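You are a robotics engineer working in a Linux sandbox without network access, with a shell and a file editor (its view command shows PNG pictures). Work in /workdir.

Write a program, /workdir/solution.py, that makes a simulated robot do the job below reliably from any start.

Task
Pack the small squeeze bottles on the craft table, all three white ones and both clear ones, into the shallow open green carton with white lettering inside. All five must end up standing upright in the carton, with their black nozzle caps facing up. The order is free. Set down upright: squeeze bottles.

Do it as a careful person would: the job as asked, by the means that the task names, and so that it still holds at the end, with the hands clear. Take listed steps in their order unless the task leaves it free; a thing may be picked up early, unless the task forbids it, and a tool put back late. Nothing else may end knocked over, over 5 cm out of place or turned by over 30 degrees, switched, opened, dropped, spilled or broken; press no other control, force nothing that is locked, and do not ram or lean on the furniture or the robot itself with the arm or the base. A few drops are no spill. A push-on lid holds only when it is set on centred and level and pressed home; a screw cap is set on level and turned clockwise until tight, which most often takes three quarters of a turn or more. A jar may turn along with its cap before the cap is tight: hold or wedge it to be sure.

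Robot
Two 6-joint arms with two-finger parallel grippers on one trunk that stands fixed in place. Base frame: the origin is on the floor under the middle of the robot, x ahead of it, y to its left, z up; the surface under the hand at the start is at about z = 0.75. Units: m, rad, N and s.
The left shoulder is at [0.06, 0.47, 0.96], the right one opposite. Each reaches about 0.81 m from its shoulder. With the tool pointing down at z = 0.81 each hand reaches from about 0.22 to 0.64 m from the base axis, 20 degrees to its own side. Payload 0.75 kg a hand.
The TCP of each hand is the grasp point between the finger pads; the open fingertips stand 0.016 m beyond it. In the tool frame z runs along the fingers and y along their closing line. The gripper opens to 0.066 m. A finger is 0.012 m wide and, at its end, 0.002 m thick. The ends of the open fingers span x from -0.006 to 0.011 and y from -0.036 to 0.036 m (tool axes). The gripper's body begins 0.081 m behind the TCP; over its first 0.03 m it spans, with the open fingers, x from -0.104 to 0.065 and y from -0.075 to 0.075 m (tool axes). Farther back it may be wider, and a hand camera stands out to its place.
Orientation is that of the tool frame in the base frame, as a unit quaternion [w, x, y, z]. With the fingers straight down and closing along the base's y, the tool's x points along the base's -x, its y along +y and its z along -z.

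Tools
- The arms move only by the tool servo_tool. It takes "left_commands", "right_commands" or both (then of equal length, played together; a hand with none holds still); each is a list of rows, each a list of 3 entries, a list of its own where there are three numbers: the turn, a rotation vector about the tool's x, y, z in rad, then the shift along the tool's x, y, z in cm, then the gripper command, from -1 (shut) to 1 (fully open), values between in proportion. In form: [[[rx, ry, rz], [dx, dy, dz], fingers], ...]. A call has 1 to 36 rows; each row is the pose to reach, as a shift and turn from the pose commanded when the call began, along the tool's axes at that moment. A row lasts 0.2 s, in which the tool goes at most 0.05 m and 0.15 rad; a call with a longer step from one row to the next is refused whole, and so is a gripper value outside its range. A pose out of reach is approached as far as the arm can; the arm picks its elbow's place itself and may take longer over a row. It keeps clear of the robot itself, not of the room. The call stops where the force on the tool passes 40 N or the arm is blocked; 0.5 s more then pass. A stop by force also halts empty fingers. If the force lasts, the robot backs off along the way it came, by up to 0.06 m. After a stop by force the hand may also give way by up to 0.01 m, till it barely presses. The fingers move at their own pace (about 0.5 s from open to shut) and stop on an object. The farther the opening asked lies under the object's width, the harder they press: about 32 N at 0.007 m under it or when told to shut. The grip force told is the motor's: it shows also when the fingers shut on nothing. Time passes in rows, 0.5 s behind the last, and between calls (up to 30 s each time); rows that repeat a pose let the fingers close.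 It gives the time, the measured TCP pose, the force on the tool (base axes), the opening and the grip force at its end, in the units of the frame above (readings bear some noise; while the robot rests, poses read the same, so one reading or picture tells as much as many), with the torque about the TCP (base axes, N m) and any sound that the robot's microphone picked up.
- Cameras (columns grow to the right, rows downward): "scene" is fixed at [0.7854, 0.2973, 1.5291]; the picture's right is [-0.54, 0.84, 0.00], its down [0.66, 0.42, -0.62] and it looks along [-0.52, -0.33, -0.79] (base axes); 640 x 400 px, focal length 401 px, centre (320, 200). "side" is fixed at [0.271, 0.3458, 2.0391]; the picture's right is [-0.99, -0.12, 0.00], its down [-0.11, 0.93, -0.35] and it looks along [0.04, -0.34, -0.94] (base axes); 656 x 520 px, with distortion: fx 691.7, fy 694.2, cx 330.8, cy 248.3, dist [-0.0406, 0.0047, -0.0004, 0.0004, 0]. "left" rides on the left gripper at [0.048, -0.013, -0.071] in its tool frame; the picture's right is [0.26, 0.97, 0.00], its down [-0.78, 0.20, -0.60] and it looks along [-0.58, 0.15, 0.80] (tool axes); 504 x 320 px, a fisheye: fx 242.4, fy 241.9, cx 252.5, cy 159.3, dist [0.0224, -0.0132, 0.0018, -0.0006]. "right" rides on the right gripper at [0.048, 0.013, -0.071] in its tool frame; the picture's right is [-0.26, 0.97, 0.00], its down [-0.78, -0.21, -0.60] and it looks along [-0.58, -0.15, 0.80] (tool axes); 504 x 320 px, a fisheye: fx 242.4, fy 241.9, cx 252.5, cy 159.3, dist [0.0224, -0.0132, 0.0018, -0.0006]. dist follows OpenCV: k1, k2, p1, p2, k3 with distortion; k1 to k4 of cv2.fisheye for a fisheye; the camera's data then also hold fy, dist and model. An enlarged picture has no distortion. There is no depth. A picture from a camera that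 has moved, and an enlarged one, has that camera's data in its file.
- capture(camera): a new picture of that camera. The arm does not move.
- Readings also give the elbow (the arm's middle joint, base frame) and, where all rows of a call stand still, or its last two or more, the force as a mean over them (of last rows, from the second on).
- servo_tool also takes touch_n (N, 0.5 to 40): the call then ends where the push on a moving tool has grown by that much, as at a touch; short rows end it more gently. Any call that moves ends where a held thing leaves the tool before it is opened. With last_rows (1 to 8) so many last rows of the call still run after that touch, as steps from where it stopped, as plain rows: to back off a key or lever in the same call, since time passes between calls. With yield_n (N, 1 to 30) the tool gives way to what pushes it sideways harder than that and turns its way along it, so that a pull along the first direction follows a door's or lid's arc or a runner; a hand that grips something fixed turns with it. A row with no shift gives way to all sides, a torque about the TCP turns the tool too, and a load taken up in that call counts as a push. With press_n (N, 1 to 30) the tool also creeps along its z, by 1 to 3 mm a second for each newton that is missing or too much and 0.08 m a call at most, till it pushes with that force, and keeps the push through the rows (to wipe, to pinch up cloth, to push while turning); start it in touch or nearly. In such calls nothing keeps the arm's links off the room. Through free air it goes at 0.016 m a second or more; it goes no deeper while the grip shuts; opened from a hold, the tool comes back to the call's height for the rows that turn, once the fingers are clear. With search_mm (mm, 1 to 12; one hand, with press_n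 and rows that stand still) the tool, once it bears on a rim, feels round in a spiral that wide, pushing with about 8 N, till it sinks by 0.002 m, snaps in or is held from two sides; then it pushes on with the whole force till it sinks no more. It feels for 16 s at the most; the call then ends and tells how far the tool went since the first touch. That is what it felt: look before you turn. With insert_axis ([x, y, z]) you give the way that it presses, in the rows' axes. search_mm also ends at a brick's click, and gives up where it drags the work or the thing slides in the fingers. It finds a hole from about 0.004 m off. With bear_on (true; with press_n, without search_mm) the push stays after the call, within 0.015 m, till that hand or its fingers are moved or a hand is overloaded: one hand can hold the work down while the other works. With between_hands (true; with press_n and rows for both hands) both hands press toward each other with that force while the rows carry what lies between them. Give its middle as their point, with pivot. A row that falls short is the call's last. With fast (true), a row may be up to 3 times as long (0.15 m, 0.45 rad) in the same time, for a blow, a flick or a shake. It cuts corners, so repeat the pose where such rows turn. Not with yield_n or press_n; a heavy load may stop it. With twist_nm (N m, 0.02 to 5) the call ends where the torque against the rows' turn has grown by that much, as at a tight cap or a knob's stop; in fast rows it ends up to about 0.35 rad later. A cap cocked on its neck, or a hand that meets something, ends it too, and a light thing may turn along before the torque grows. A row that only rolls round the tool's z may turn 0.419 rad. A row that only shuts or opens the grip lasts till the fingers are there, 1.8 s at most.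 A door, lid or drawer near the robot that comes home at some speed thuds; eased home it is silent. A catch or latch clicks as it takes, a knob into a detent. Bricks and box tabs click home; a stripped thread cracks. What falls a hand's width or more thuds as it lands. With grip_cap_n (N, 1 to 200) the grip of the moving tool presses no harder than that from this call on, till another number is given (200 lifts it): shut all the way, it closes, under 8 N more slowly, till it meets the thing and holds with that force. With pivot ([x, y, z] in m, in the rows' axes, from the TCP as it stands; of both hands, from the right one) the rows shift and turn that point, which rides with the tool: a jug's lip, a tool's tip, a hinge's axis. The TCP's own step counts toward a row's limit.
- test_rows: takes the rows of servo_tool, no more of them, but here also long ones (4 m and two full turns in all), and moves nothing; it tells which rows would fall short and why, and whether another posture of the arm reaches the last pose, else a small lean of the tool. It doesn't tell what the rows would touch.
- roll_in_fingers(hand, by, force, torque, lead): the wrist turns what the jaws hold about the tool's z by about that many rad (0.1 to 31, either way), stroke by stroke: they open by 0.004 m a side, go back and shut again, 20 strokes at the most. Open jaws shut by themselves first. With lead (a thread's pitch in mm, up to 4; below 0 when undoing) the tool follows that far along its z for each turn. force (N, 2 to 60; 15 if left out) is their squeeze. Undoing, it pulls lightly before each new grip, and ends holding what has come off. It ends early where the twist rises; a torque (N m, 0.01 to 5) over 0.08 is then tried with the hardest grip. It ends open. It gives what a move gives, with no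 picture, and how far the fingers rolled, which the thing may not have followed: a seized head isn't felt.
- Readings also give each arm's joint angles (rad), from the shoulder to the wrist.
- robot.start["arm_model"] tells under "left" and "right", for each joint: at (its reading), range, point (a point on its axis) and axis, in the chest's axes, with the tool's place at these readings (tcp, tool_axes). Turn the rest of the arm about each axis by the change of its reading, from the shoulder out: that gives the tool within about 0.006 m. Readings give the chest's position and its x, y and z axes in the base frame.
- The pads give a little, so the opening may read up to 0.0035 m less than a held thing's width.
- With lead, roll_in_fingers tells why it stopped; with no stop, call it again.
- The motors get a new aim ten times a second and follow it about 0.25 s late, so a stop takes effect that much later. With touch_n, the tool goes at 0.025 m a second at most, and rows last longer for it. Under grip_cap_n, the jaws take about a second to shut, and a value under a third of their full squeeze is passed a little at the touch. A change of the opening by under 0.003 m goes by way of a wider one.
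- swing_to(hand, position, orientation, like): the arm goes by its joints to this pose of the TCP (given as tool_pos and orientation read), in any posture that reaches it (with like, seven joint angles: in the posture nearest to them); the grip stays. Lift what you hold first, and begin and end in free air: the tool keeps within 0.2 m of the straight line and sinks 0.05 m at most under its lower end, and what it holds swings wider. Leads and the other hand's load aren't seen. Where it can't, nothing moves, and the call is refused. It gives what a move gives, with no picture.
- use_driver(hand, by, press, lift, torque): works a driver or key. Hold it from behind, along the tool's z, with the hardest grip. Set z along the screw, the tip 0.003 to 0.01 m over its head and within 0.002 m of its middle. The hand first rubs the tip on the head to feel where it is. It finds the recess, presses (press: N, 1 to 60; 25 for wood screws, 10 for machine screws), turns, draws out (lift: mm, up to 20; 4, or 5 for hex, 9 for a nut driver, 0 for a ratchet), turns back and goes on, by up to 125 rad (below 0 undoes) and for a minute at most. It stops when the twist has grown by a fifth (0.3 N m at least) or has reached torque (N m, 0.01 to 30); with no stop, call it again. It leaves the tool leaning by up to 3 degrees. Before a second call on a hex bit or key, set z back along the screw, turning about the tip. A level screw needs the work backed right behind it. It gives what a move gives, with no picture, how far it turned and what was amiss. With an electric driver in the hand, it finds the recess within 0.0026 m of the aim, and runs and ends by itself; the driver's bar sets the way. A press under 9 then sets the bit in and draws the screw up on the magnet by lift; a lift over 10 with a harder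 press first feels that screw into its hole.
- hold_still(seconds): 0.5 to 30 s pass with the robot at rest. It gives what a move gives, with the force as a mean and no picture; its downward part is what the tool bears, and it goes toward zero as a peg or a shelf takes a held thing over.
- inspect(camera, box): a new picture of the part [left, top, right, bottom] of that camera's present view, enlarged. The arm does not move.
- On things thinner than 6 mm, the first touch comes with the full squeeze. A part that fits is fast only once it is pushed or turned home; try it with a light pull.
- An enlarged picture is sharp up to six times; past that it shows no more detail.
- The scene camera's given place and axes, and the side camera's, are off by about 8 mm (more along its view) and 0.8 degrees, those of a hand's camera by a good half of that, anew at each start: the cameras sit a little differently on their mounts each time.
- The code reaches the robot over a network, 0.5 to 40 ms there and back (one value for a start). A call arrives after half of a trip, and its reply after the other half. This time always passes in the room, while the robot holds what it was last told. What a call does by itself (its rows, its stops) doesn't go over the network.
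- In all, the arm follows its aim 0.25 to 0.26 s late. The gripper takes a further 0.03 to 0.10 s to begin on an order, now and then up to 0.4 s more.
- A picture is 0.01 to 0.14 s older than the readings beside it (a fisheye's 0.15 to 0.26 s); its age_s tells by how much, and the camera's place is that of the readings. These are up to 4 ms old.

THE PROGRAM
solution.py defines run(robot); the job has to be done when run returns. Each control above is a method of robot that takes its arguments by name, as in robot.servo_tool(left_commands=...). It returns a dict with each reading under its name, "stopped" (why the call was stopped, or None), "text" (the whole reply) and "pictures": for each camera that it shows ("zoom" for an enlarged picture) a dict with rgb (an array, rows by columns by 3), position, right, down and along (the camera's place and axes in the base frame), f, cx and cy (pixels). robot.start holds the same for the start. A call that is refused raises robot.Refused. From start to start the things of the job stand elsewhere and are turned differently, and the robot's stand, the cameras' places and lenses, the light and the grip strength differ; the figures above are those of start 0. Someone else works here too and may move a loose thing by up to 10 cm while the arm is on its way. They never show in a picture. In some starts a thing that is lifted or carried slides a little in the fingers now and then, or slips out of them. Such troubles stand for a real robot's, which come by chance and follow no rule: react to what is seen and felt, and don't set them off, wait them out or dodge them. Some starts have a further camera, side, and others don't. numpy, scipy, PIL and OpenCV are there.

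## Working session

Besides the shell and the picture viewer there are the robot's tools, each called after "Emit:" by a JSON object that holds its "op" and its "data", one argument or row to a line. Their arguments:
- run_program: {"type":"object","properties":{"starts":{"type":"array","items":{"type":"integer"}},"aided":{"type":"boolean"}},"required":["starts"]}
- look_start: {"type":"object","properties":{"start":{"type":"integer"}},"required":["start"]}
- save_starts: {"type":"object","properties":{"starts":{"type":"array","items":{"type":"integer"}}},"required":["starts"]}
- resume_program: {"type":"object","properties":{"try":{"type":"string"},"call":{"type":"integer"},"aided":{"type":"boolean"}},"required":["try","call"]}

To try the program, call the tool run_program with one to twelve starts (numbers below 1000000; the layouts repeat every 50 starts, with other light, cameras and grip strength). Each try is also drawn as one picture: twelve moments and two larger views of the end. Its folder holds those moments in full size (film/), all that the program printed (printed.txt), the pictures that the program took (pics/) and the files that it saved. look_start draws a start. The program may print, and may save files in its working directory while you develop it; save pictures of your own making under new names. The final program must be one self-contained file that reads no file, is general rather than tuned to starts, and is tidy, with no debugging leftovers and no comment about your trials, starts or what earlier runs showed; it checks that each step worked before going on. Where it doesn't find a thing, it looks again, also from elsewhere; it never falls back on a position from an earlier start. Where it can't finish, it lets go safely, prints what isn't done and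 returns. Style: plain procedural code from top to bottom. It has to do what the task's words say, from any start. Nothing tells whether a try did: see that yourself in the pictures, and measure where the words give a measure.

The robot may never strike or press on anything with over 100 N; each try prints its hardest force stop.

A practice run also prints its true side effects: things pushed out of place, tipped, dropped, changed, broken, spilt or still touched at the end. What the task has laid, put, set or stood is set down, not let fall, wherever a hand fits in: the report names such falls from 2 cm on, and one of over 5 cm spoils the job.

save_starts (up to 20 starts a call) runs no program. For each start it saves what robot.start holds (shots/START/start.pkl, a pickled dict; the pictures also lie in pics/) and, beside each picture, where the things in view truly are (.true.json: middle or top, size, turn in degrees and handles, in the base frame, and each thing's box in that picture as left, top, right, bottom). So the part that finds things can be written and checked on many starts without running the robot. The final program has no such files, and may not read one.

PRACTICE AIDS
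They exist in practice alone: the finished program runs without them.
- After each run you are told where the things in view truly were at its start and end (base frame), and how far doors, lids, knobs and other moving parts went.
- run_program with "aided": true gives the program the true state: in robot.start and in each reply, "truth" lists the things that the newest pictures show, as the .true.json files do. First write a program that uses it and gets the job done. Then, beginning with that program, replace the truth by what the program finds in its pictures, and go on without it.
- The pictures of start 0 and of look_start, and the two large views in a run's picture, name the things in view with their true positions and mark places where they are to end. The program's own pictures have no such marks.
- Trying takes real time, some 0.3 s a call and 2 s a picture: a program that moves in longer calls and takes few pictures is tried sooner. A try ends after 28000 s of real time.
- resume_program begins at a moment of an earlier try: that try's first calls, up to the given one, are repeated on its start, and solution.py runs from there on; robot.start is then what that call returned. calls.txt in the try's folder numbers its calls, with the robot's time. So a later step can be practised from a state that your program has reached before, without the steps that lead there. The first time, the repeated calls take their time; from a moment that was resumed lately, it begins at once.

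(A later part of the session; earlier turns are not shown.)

View /workdir/runs/009_start117/film.png

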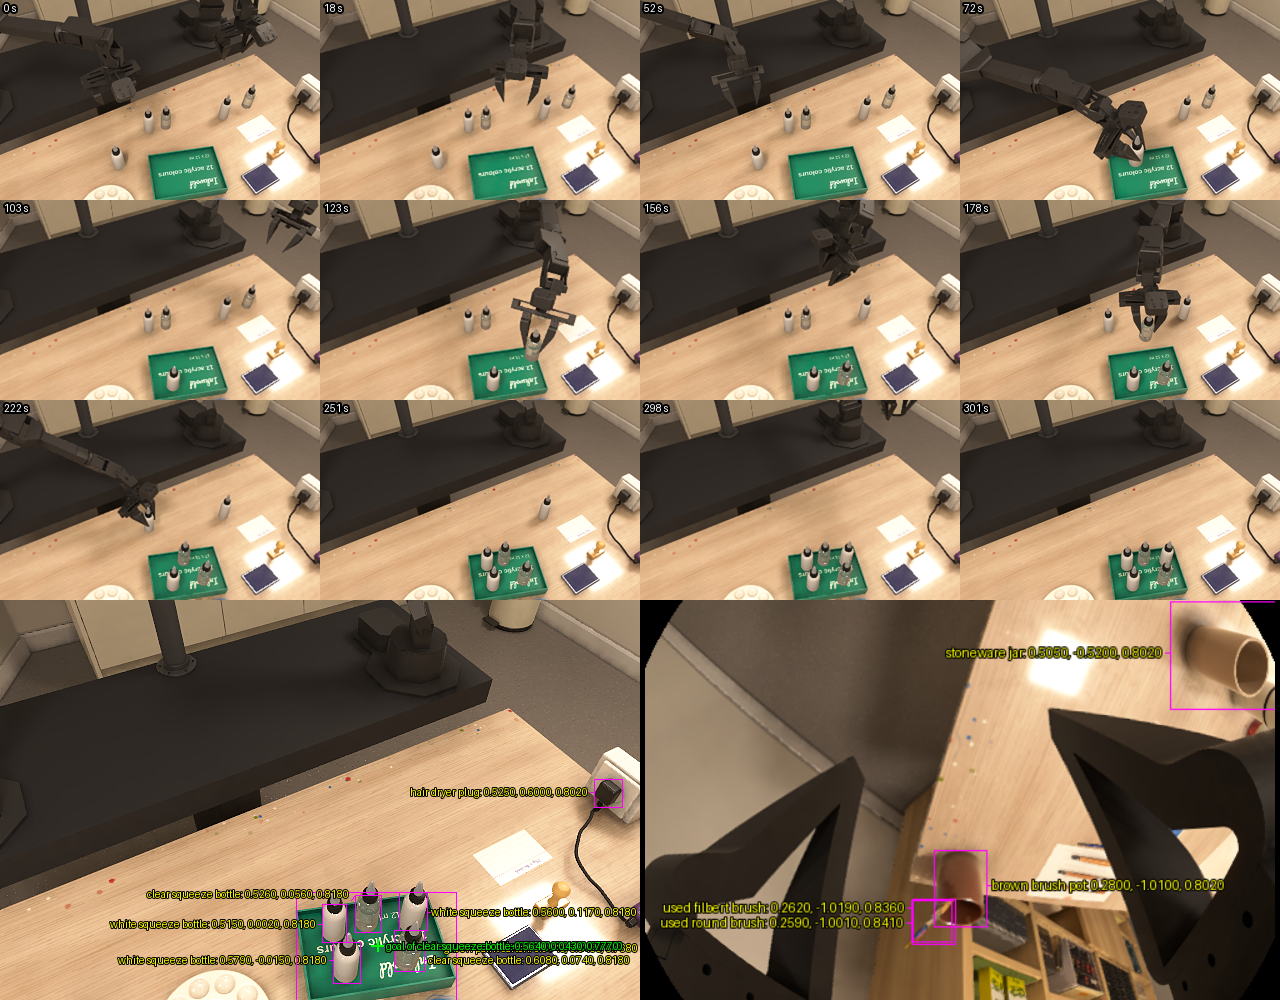

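```bash
cd /workdir && wc -l dev/v3.py && sed -n 1,420p dev/v3.py
```

```text
984 dev/v3.py
"""Packs the five squeeze bottles upright into the shallow green carton.

A fixed camera maps the table before every step, which also checks the step before. The hand cameras guide
each grasp and set-down. A pose is [x, y, z, heading, bank, tilt]; a bottle is a pair (foot, axis).
"""
import functools
import itertools

import cv2
import numpy as np
from scipy import ndimage
from scipy.optimize import least_squares
from scipy.spatial.transform import Rotation

UP = np.array([0.0, 0.0, 1.0])
HANDS = ("left", "right")
BOTTLES = 5
ROUNDS = 30

# Heights and sizes of the table, the carton (half length, half width) and a bottle.
TABLE, FLOOR, RIM = 0.75, 0.774, 0.786
CARTON = np.array([0.109, 0.0735])
RADIUS, MIDDLE, COLLAR = 0.018, 0.05, 0.086

# The arm, its finger openings and the choices open to the planner.
LINK, WRIST, SPAN = 0.303, 0.2, 0.588
TRAVEL, STAND_OFF = 0.985, 0.925
SHUT, LOOSE, WIDE, FULL = 0.0, 0.048, 0.06, 0.066
TILTS = np.radians([0, 10, 20, 28, 36, 45, 55, 65])
SPINS = np.radians(np.arange(-180, 180, 15))
SLOTS = np.array(list(itertools.product(np.linspace(-0.069, 0.069, 7), (-0.033, 0, 0.033))))
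LOOKOUTS = np.array([(x, y, TABLE) for y in (0.1, -0.1, 0.34, -0.34) for x in (0.32, 0.56)])

# A bottle's silhouette (radius, height, rounding, slope, part) and the two rims of its black cap.
LOWER, CAP, UPPER, NOZZLE, BODY = range(5)
PROFILE = [(11.5, 81, 0, 0, CAP), (11.5, 85, 0, 0, CAP), (11.5, 89, 0, 0, CAP), (11.5, 90, 4.4, 30, CAP),
           (11.5, 90, 4.4, 50, CAP), (5.3, 104, 0, 8, NOZZLE), (4.8, 110, 0, 8, NOZZLE), (3.2, 117, 0, 12, NOZZLE),
           (18, 65, 13, 15, BODY), *[(18, z, 0, 0, BODY) for z in (8, 20, 32, 44, 54, 62)],
           *[(18, 2.2, 2.2, slope, BODY) for slope in (-30, -55, -78)]]
CONTOUR = np.array([(r / 1e3, z / 1e3, rounding / 1e3, np.radians(90 + side * (slope - 90)), part)
                    for r, z, rounding, slope, part in PROFILE for side in (1, -1)]).T
ARCS = np.array([(0.01135, 0.078, np.radians(a), 1, LOWER) for a in range(-66, 67, 22)]
                + [(0.0069, 0.0945, np.radians(a), -1, UPPER) for a in range(-50, 51, 25)]).T
PART = np.r_[CONTOUR[4], ARCS[4]]

# Points along the carton's walls, and the way that each wall faces.
WALLS, FACING = np.array([(n + t * n[::-1], n) for n in np.array([(1, 0), (-1, 0), (0, 1), (0, -1)])
                          for t in np.linspace(-0.92, 0.92, 10 if n[0] else 14)]).transpose(1, 0, 2)

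# Scores that a fitted outline needs.
SURE, LIKELY, FAINT = 0.72, 0.6, 0.42

arms = {}


# ---------------------------------------------------------------- geometry

def length(v):
    return np.linalg.norm(v, axis=-1)


def unit(v):
    return v / (length(v)[..., None] + 1e-12)


def angle(a, b):
    return np.arccos(np.clip((a * b).sum(-1), -1, 1))


def turn(vector):
    return Rotation.from_rotvec(vector).as_matrix()


def turn_between(a, b):
    return turn(unit(np.cross(a, b)) * angle(a, b))


def mesh(*axes):
    return np.stack(np.meshgrid(*axes, indexing="ij"), -1).reshape(-1, len(axes))


def in_carton(carton, local):
    return np.r_[carton[:2], FLOOR] + local @ turn(carton[2] * UP)[:, :2].T


def beyond_walls(carton, points):
    return np.abs((points[..., :2] - carton[:2]) @ turn(carton[2] * UP)[:2, :2]) - CARTON


def upright(bottle):
    return bottle[1][2] > 0.9


def packed(bottle):
    return upright(bottle) and bottle[0][2] > (TABLE + FLOOR) / 2


def middle(bottle):
    return bottle[0] + MIDDLE * bottle[1]


def apart(a, b):
    return length((middle(a) - middle(b))[:2])


# ---------------------------------------------------------------- pictures

def project(cam, points):
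    d = points - cam["position"]
    x, y, z = d @ cam["right"], d @ cam["down"], d @ cam["along"]
    k = cam.get("dist")
    if cam.get("model") == "fisheye":
        r = np.hypot(x, y) + 1e-9
        t = np.arctan2(r, z)
        q = t * t
        s = t * (1 + q * (k[0] + q * (k[1] + q * (k[2] + q * k[3])))) / r
        x, y = x * s, y * s
    else:
        x, y = x / np.maximum(z, 1e-3), y / np.maximum(z, 1e-3)
        if k is not None:
            q = x * x + y * y
            s = 1 + q * (k[0] + q * (k[1] + q * k[4]))
            x, y = (x * s + 2 * k[2] * x * y + k[3] * (q + 2 * x * x),
                    y * s + 2 * k[3] * x * y + k[2] * (q + 2 * y * y))
    return np.stack([cam["cx"] + cam["f"] * x, cam["cy"] + cam.get("fy", cam["f"]) * y], -1)


def carried(cam, position, rot=np.eye(3)):
    return dict(cam, position=position + rot @ cam["position"], **{k: rot @ cam[k] for k in ("right", "down", "along")})


def develop(picture):
    """Adds the maps that outlines are matched against: brightness, greenness and edge direction."""
    rgb = cv2.GaussianBlur(picture["rgb"].astype(np.float32), (0, 0), 0.6)
    grey = rgb.mean(2)
    exposure = float(np.percentile(grey, 75))
    dy, dx = np.gradient(rgb, axis=(0, 1))
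    flow = cv2.GaussianBlur(np.stack([dx * dx - dy * dy, 2 * dx * dy, dx * dx + dy * dy], 2).sum(3), (0, 0), 0.7)
    return dict(picture, colour=rgb, light=np.log(grey + 15), bright=np.clip(5 * grey / exposure - 2, 0, 1),
                green=100 * (rgb[..., 1] - rgb[..., 0]) / exposure, flow=flow[..., :2] / (flow[..., 2:] + 12))


def sample(image, pixels):
    grid = pixels.astype(np.float32) - 0.5
    return np.concatenate([cv2.remap(image, grid[i:i + 30000], None, cv2.INTER_LINEAR, borderValue=(np.nan,) * 3)
                           for i in range(0, len(grid), 30000)])


def contrast(image, pixels, normals, reach):
    return np.nan_to_num(sample(image, pixels + reach * normals) - sample(image, pixels - reach * normals))


def climb(score, x, steps, rounds):
    """Pattern search for the highest score, halving the steps each round."""
    ways = mesh(*[(0, -step, step) for step in steps])
    for _ in range(rounds):
        for _ in range(8):
            best = score(x + ways).argmax()
            x = x + ways[best]
            if best == 0:
                break
        ways = ways / 2
    return x


def snap(outline, strength, x, prior, reaches):
    """Pulls an outline onto the strongest edges within each reach (pixels) in turn."""
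    for reach in reaches:
        pixels, normals = outline(x[None])
        across = np.arange(-reach, reach + 0.01, 0.25)
        found = strength(pixels + across[:, None, None] * normals, normals, 1)
        best = across[found.argmax(0)]
        weight = np.clip(found.max(0), 0, 1) * (np.abs(best) < reach)
        edges = pixels + best[:, None] * normals

        def misfit(x):
            off = np.nan_to_num(((outline(x[None])[0] - edges) * normals).sum(-1)[0]) / (0.25 * reach)
            return np.r_[weight * off * (1 + off ** 2) ** -0.4, prior(x[None])[0]]

        x = least_squares(misfit, x, x_scale=0.01, max_nfev=8).x
    return x


def mount_shift(cam):
    """How far a hand camera (given in tool axes) sits off its stated place, from the open fingers' outline."""
    corners = np.array([[0.0122, 0.0477, -0.0086], [0.0082, 0.0334, 0.0164],
                        [-0.0019, 0.0332, 0.0164], [-0.0139, 0.0363, -0.0186]])
    points, ahead = [], []
    for side, (i, count) in itertools.product((-1, 1), enumerate((8, 3, 8))):
        a, b = corners[i] * [1, side, 1], corners[i + 1] * [1, side, 1]
        points += [a + (b - a) * (k + 0.5) / count for k in range(count)]
        ahead += [side * unit(b - a) * 0.001] * count
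    points = np.array(points)
    outward = unit(project(cam, points + ahead) - project(cam, points))[:, ::-1] * [-1, 1]

    def score(shifts, reach):
        return np.tanh(contrast(cam["light"], project(cam, points - shifts[:, None]), outward, reach)).mean(1)

    grid = mesh(*[np.arange(-0.014, 0.0141, 0.002)] * 3)
    return climb(lambda x: score(x, 1.2), grid[score(grid, 3).argmax()], [0.001] * 3, 4)


# ---------------------------------------------------------------- bottles in a picture

def bottle_outline(cam, feet, axes):
    """Pixels and outward normals of the outlines that bottles in these poses would show."""
    axes = np.broadcast_to(axes, feet.shape)
    eye = cam["position"] - feet
    height = (eye * axes).sum(1, keepdims=True)
    front = eye - height * axes
    away = length(front)[:, None] + 1e-6
    frame = np.stack([front / away, np.cross(axes, front / away), axes], 1)
    r, z, rounding, slope, _ = CONTOUR
    rise = np.arctan2(height - z, away)
    forward = np.minimum(r / away, 1) * (np.cos(slope) * np.cos(rise)) ** 2 - np.sin(slope) * np.sin(rise)
    normals = np.stack(np.broadcast_arrays(forward, np.cos(slope), np.sin(slope) * np.cos(rise)), -1)
    points = z[:, None] * UP + (r - rounding)[:, None] * unit(normals * [1, 1, 0]) + rounding[:, None] * normals
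    r, z, a, sign, _ = ARCS
    out = sign[:, None] * unit(np.stack([(height - z) * np.cos(a), (height - z) * np.sin(a), r - away * np.cos(a)], -1))
    rims = np.broadcast_to(np.stack([r * np.cos(a), r * np.sin(a), z], -1), out.shape)
    points = feet[:, None] + np.concatenate([points, rims], 1) @ frame
    pixels = project(cam, points)
    return pixels, unit(project(cam, points + 0.001 * np.concatenate([normals, out], 1) @ frame) - pixels)


def edge_reach(cam, points):
    return np.clip(0.002 * cam["f"] / length(cam["position"] - points), 1, 3.5)


def bottle_score(cam, feet, axes):
    """Near 1 where a dark cap lies between a lighter nozzle and body, with edges running along the outline."""
    pixels, normals = bottle_outline(cam, feet, axes)
    step = np.tanh(2 * contrast(cam["light"], pixels, normals, edge_reach(cam, feet + COLLAR * axes)[:, None, None]))
    flow, (nx, ny) = np.nan_to_num(sample(cam["flow"], pixels)), np.moveaxis(normals, -1, 0)
    along = flow[..., 0] * (nx * nx - ny * ny) + 2 * flow[..., 1] * nx * ny
    lower, sides, upper = (step[:, PART == part].mean(1) for part in (LOWER, CAP, UPPER))
    return (0.15 * (lower + sides + upper + np.minimum(lower, upper))
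            + sum(weight * along[:, PART == part].mean(1) for part, weight in ((CAP, 0.1), (NOZZLE, 0.05), (BODY, 0.25))))


def bottle_edges(cam, pixels, normals, reach):
    step = contrast(cam["colour"], pixels, normals, reach)
    return np.where(PART < NOZZLE, step.mean(-1), length(step) / 1.7) / 20


def fit_bottle(cam, bottle, prior):
    """The best fitting bottle near a guess, and its score. The prior gives misfits in standard deviations."""
    foot, axis = bottle
    collar = foot + COLLAR * axis
    view = unit(cam["position"] - collar)
    side = unit(np.cross(axis, view))

    def pose(x):
        axes = unit(axis + x[:, 3:] @ [side, np.cross(side, axis)])
        return collar + x[:, :3] @ [side, np.cross(view, side), view] - COLLAR * axes, axes

    x = climb(lambda x: bottle_score(cam, *pose(x)) - 0.004 * (prior(*pose(x)) ** 2).sum(1), np.zeros(5),
              [0.0015, 0.0015, 0.04 * length(cam["position"] - collar), 0.05, 0.05], 2)
    x = snap(lambda x: bottle_outline(cam, *pose(x)), functools.partial(bottle_edges, cam), x,
             lambda x: prior(*pose(x)), (edge_reach(cam, collar) + 1, 2, 1.5))
    feet, axes = pose(x[None])
    return (feet[0], axes[0]), bottle_score(cam, feet, axes)[0]


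def standing(pivot, level, lean, drop):
    """Prior for a bottle that stands on a level, seen by a camera that may be turned a little about the pivot."""
    return lambda feet, axes: np.c_[axes[:, :2] / lean, (((feet - pivot) * axes).sum(1) + pivot[2] - level) / drop]


def bottles_near(cam, bottle, radius, rise, prior, count):
    """Fits from the best few places around a guess, the best first."""
    foot, axis = bottle
    steps = np.arange(-radius, radius + 1e-4, 0.002)
    feet = foot + mesh(steps, steps, (-rise, 0, rise)) @ turn_between(UP, axis).T
    scores = bottle_score(cam, feet, axis)
    pixels = project(cam, feet + COLLAR * axis)
    fits = []
    for _ in range(count):
        best = scores.argmax()
        fits.append(fit_bottle(cam, (feet[best], axis), prior))
        scores[length(pixels - pixels[best]) < 4 * edge_reach(cam, feet[best] + COLLAR * axis)] = -1
    return sorted(fits, key=lambda fit: -fit[1])


def find_standing(cam, carton):
    """Fits of everything like a bottle standing in the carton or on the table, the best first."""
    xs, ys = np.arange(0.12, 0.82, 0.0025), np.arange(-0.62, 0.62, 0.0025)
    feet = mesh(xs, ys, [FLOOR])
    sight = feet + COLLAR * UP - cam["position"]
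    outside = beyond_walls(carton, feet).max(1) > -0.014
    feet[outside] += sight[outside] * (TABLE - FLOOR) / sight[outside, 2:]
    toward = unit(-sight * [1, 1, 0])
    cap, nozzle, shoulder = sample(cam["light"], project(cam, np.stack(
        [feet + r * toward + z * UP for r, z in ((0.011, 0.087), (0.004, 0.1), (0.017, 0.069))], 1))).T
    dark = (nozzle - cap > 0.1) & (shoulder - cap > 0.2) & (length(sight) < cam["range"])
    if not dark.any():
        return []
    scores = np.zeros(len(feet))
    scores[dark] = bottle_score(cam, feet[dark], UP)
    peaks = np.flatnonzero((scores == ndimage.maximum_filter(scores.reshape(len(xs), -1), 9).ravel()) & (scores > 0.36))
    fits = [fit_bottle(cam, (feet[i], UP), standing(feet[i], feet[i, 2], cam["lean"], 0.1 * cam["lean"]))
            for i in peaks[np.argsort(-scores[peaks])[:10]]]
    return sorted([((foot, UP), score) for (foot, _), score in fits], key=lambda fit: -fit[1])


# ---------------------------------------------------------------- the carton in a picture

def carton_outline(cam, carton, pivot, x):
    """Silhouettes of a carton (x, y, yaw) shifted by x[:, :3], with the camera turned about the pivot by x[:, 3:]."""
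    rot = turn(x[:, 3:])
    frame = turn(carton[2] * UP).T @ rot
    centre = pivot + (np.r_[carton[:2], TABLE] + x[:, :3] - pivot)[:, None] @ rot
    eye = (cam["position"] - centre) @ frame.transpose(0, 2, 1)
    near = ((eye[..., :2] - WALLS * CARTON) * FACING).sum(-1) > 0
    points = centre + WALLS * CARTON @ frame[:, :2] + np.where(near, 0, RIM - TABLE)[..., None] * frame[:, 2:]
    pixels = project(cam, points)
    along = unit(project(cam, points + 0.001 * FACING[:, ::-1] * [-1, 1] @ frame[:, :2]) - pixels)
    return pixels, along[..., ::-1] * [-1, 1]


def carton_edges(cam, pixels, normals, reach):
    table = np.nan_to_num(sample(cam["bright"], pixels + (reach + 1) * normals))
    return -contrast(cam["green"], pixels, normals, reach) * table / 15


def carton_score(cam, carton, pivot=TABLE * UP, x=np.zeros((1, 6)), reach=2):
    return np.tanh(carton_edges(cam, *carton_outline(cam, carton, pivot, x), reach) / 1.5).mean(1)


def fit_carton(cam, carton, pivot, spread, grid):
    """The best x for carton_outline, from a grid of guesses and with these standard deviations, and its score."""
    reach = np.clip(0.005 * cam["f"] / length(cam["position"] - np.r_[carton[:2], FLOOR]), 2, 8)

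    def score(x, reach):
        return carton_score(cam, carton, pivot, x, reach) - 0.003 * ((x / spread) ** 2).sum(1)

    x = climb(lambda x: score(x, 0.6 * reach), grid[score(grid, reach).argmax()],
              np.minimum(spread, [0.003] * 3 + [0.02] * 3), 2)
    x = snap(functools.partial(carton_outline, cam, carton, pivot), functools.partial(carton_edges, cam), x,
             lambda x: x / spread, (reach, 0.5 * reach + 1, 2))
    return x, carton_score(cam, carton, pivot, x[None])[0]


def find_carton(cam):
    """Tries the carton's outline all around the green parts of the table, since glare may whiten half of it."""
    xs, ys = np.arange(0.2, 0.8, 0.008), np.arange(-0.45, 0.45, 0.008)
    centres = mesh(xs, ys, [FLOOR])
    ring = np.array([turn(a * UP)[0] * r for a in np.arange(0, 6.2, 0.4) for r in (0.03, 0.06)])
    green = (sample(cam["green"], project(cam, centres[:, None] + ring)) > 6).mean(1)
    seeds = (green > 0.6 * green.max()).reshape(len(xs), -1)
    centres = centres[ndimage.binary_dilation(seeds, iterations=10).ravel()]
    if not len(centres):
        return np.zeros(3), 0
    yaws = np.radians(range(0, 180, 6))
    scores = [carton_score(cam, np.r_[0, 0, yaw], x=np.c_[centres[:, :2], np.zeros((len(centres), 4))], reach=3) for yaw in yaws]
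    i, j = np.unravel_index(np.argmax(scores), np.shape(scores))
    x, score = fit_carton(cam, np.r_[centres[j, :2], yaws[i]], np.r_[centres[j, :2], TABLE],
                          np.array([0.05, 0.05, 0.015, 1e-4, 1e-4, 0.3]), np.zeros((1, 6)))
    sight = np.r_[centres[j, :2], FLOOR] + x[:3] @ turn(x[5] * UP) - cam["position"]
    centre = cam["position"] + sight * (FLOOR - cam["position"][2]) / sight[2]
    return np.r_[centre[:2], yaws[i] - x[5]], score


# ---------------------------------------------------------------- moving an arm

def read(reply):
    for hand, arm in arms.items():
        w, x, y, z = reply[hand + "_orientation"]
        arm.update(pos=np.array(reply[hand + "_tool_pos"]), rot=Rotation.from_quat([x, y, z, w]).as_matrix(),
                   width=reply[hand + "_gripper_width"])


def set_up(robot):
    """Per arm: 'offset' leads from the map to its readings, 'skew' from its read attitude to the true one."""
    for hand in HANDS:
        shoulder = np.add(robot.start["arm_model"][hand]["point"][1], robot.start["chest position"])
        arms[hand] = dict(shoulder=shoulder, offset=np.zeros(3), skew=np.eye(3), aligned_on=None,
                          opening=FULL, load=None, astray=False, parked=False, failures=[])
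    read(robot.start)
    for hand, arm in arms.items():
        cam = carried(develop(robot.start["pictures"][hand]), -arm["rot"].T @ arm["pos"], arm["rot"].T)
        cam = carried(cam, mount_shift(cam))
        arm.update(aim=(arm["pos"], arm["rot"]), mount={k: cam[k] for k in ("position", "right", "down", "along")})


def attitude(poses):
    rots = Rotation.from_euler("ZXY", poses[..., 3:].reshape(-1, 3) * [1, 1, -1]).as_matrix() * [-1, 1, -1]
    return rots.reshape(poses.shape[:-1] + (3, 3))


def bearing(hand, points):
    out = points[..., :2] - arms[hand]["shoulder"][:2]
    return np.arctan2(out[..., 1], out[..., 0])


def pose_of(hand, points, rots):
    swerve = (np.arctan2(-rots[..., 0, 1], rots[..., 1, 1]) - bearing(hand, points) + np.pi) % (2 * np.pi) - np.pi
    angles = [bearing(hand, points) + swerve, np.arcsin(np.clip(rots[..., 2, 1], -1, 1)),
              np.arctan2(-rots[..., 2, 0], -rots[..., 2, 2])]
    return np.concatenate([points, np.stack(angles, -1)], -1)


def aim(hand):
    position, rot = arms[hand]["aim"]
    return pose_of(hand, position, rot @ arms[hand]["skew"])


def shifted(poses, shift):
    return np.concatenate([poses[..., :3] + shift, poses[..., 3:]], -1)


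def at_height(poses, z):
    return shifted(poses, (z - poses[..., 2:3]) * UP)


def backed(poses, distance):
    return shifted(poses, -distance * attitude(poses)[..., 2])


def stand_off(poses):
```

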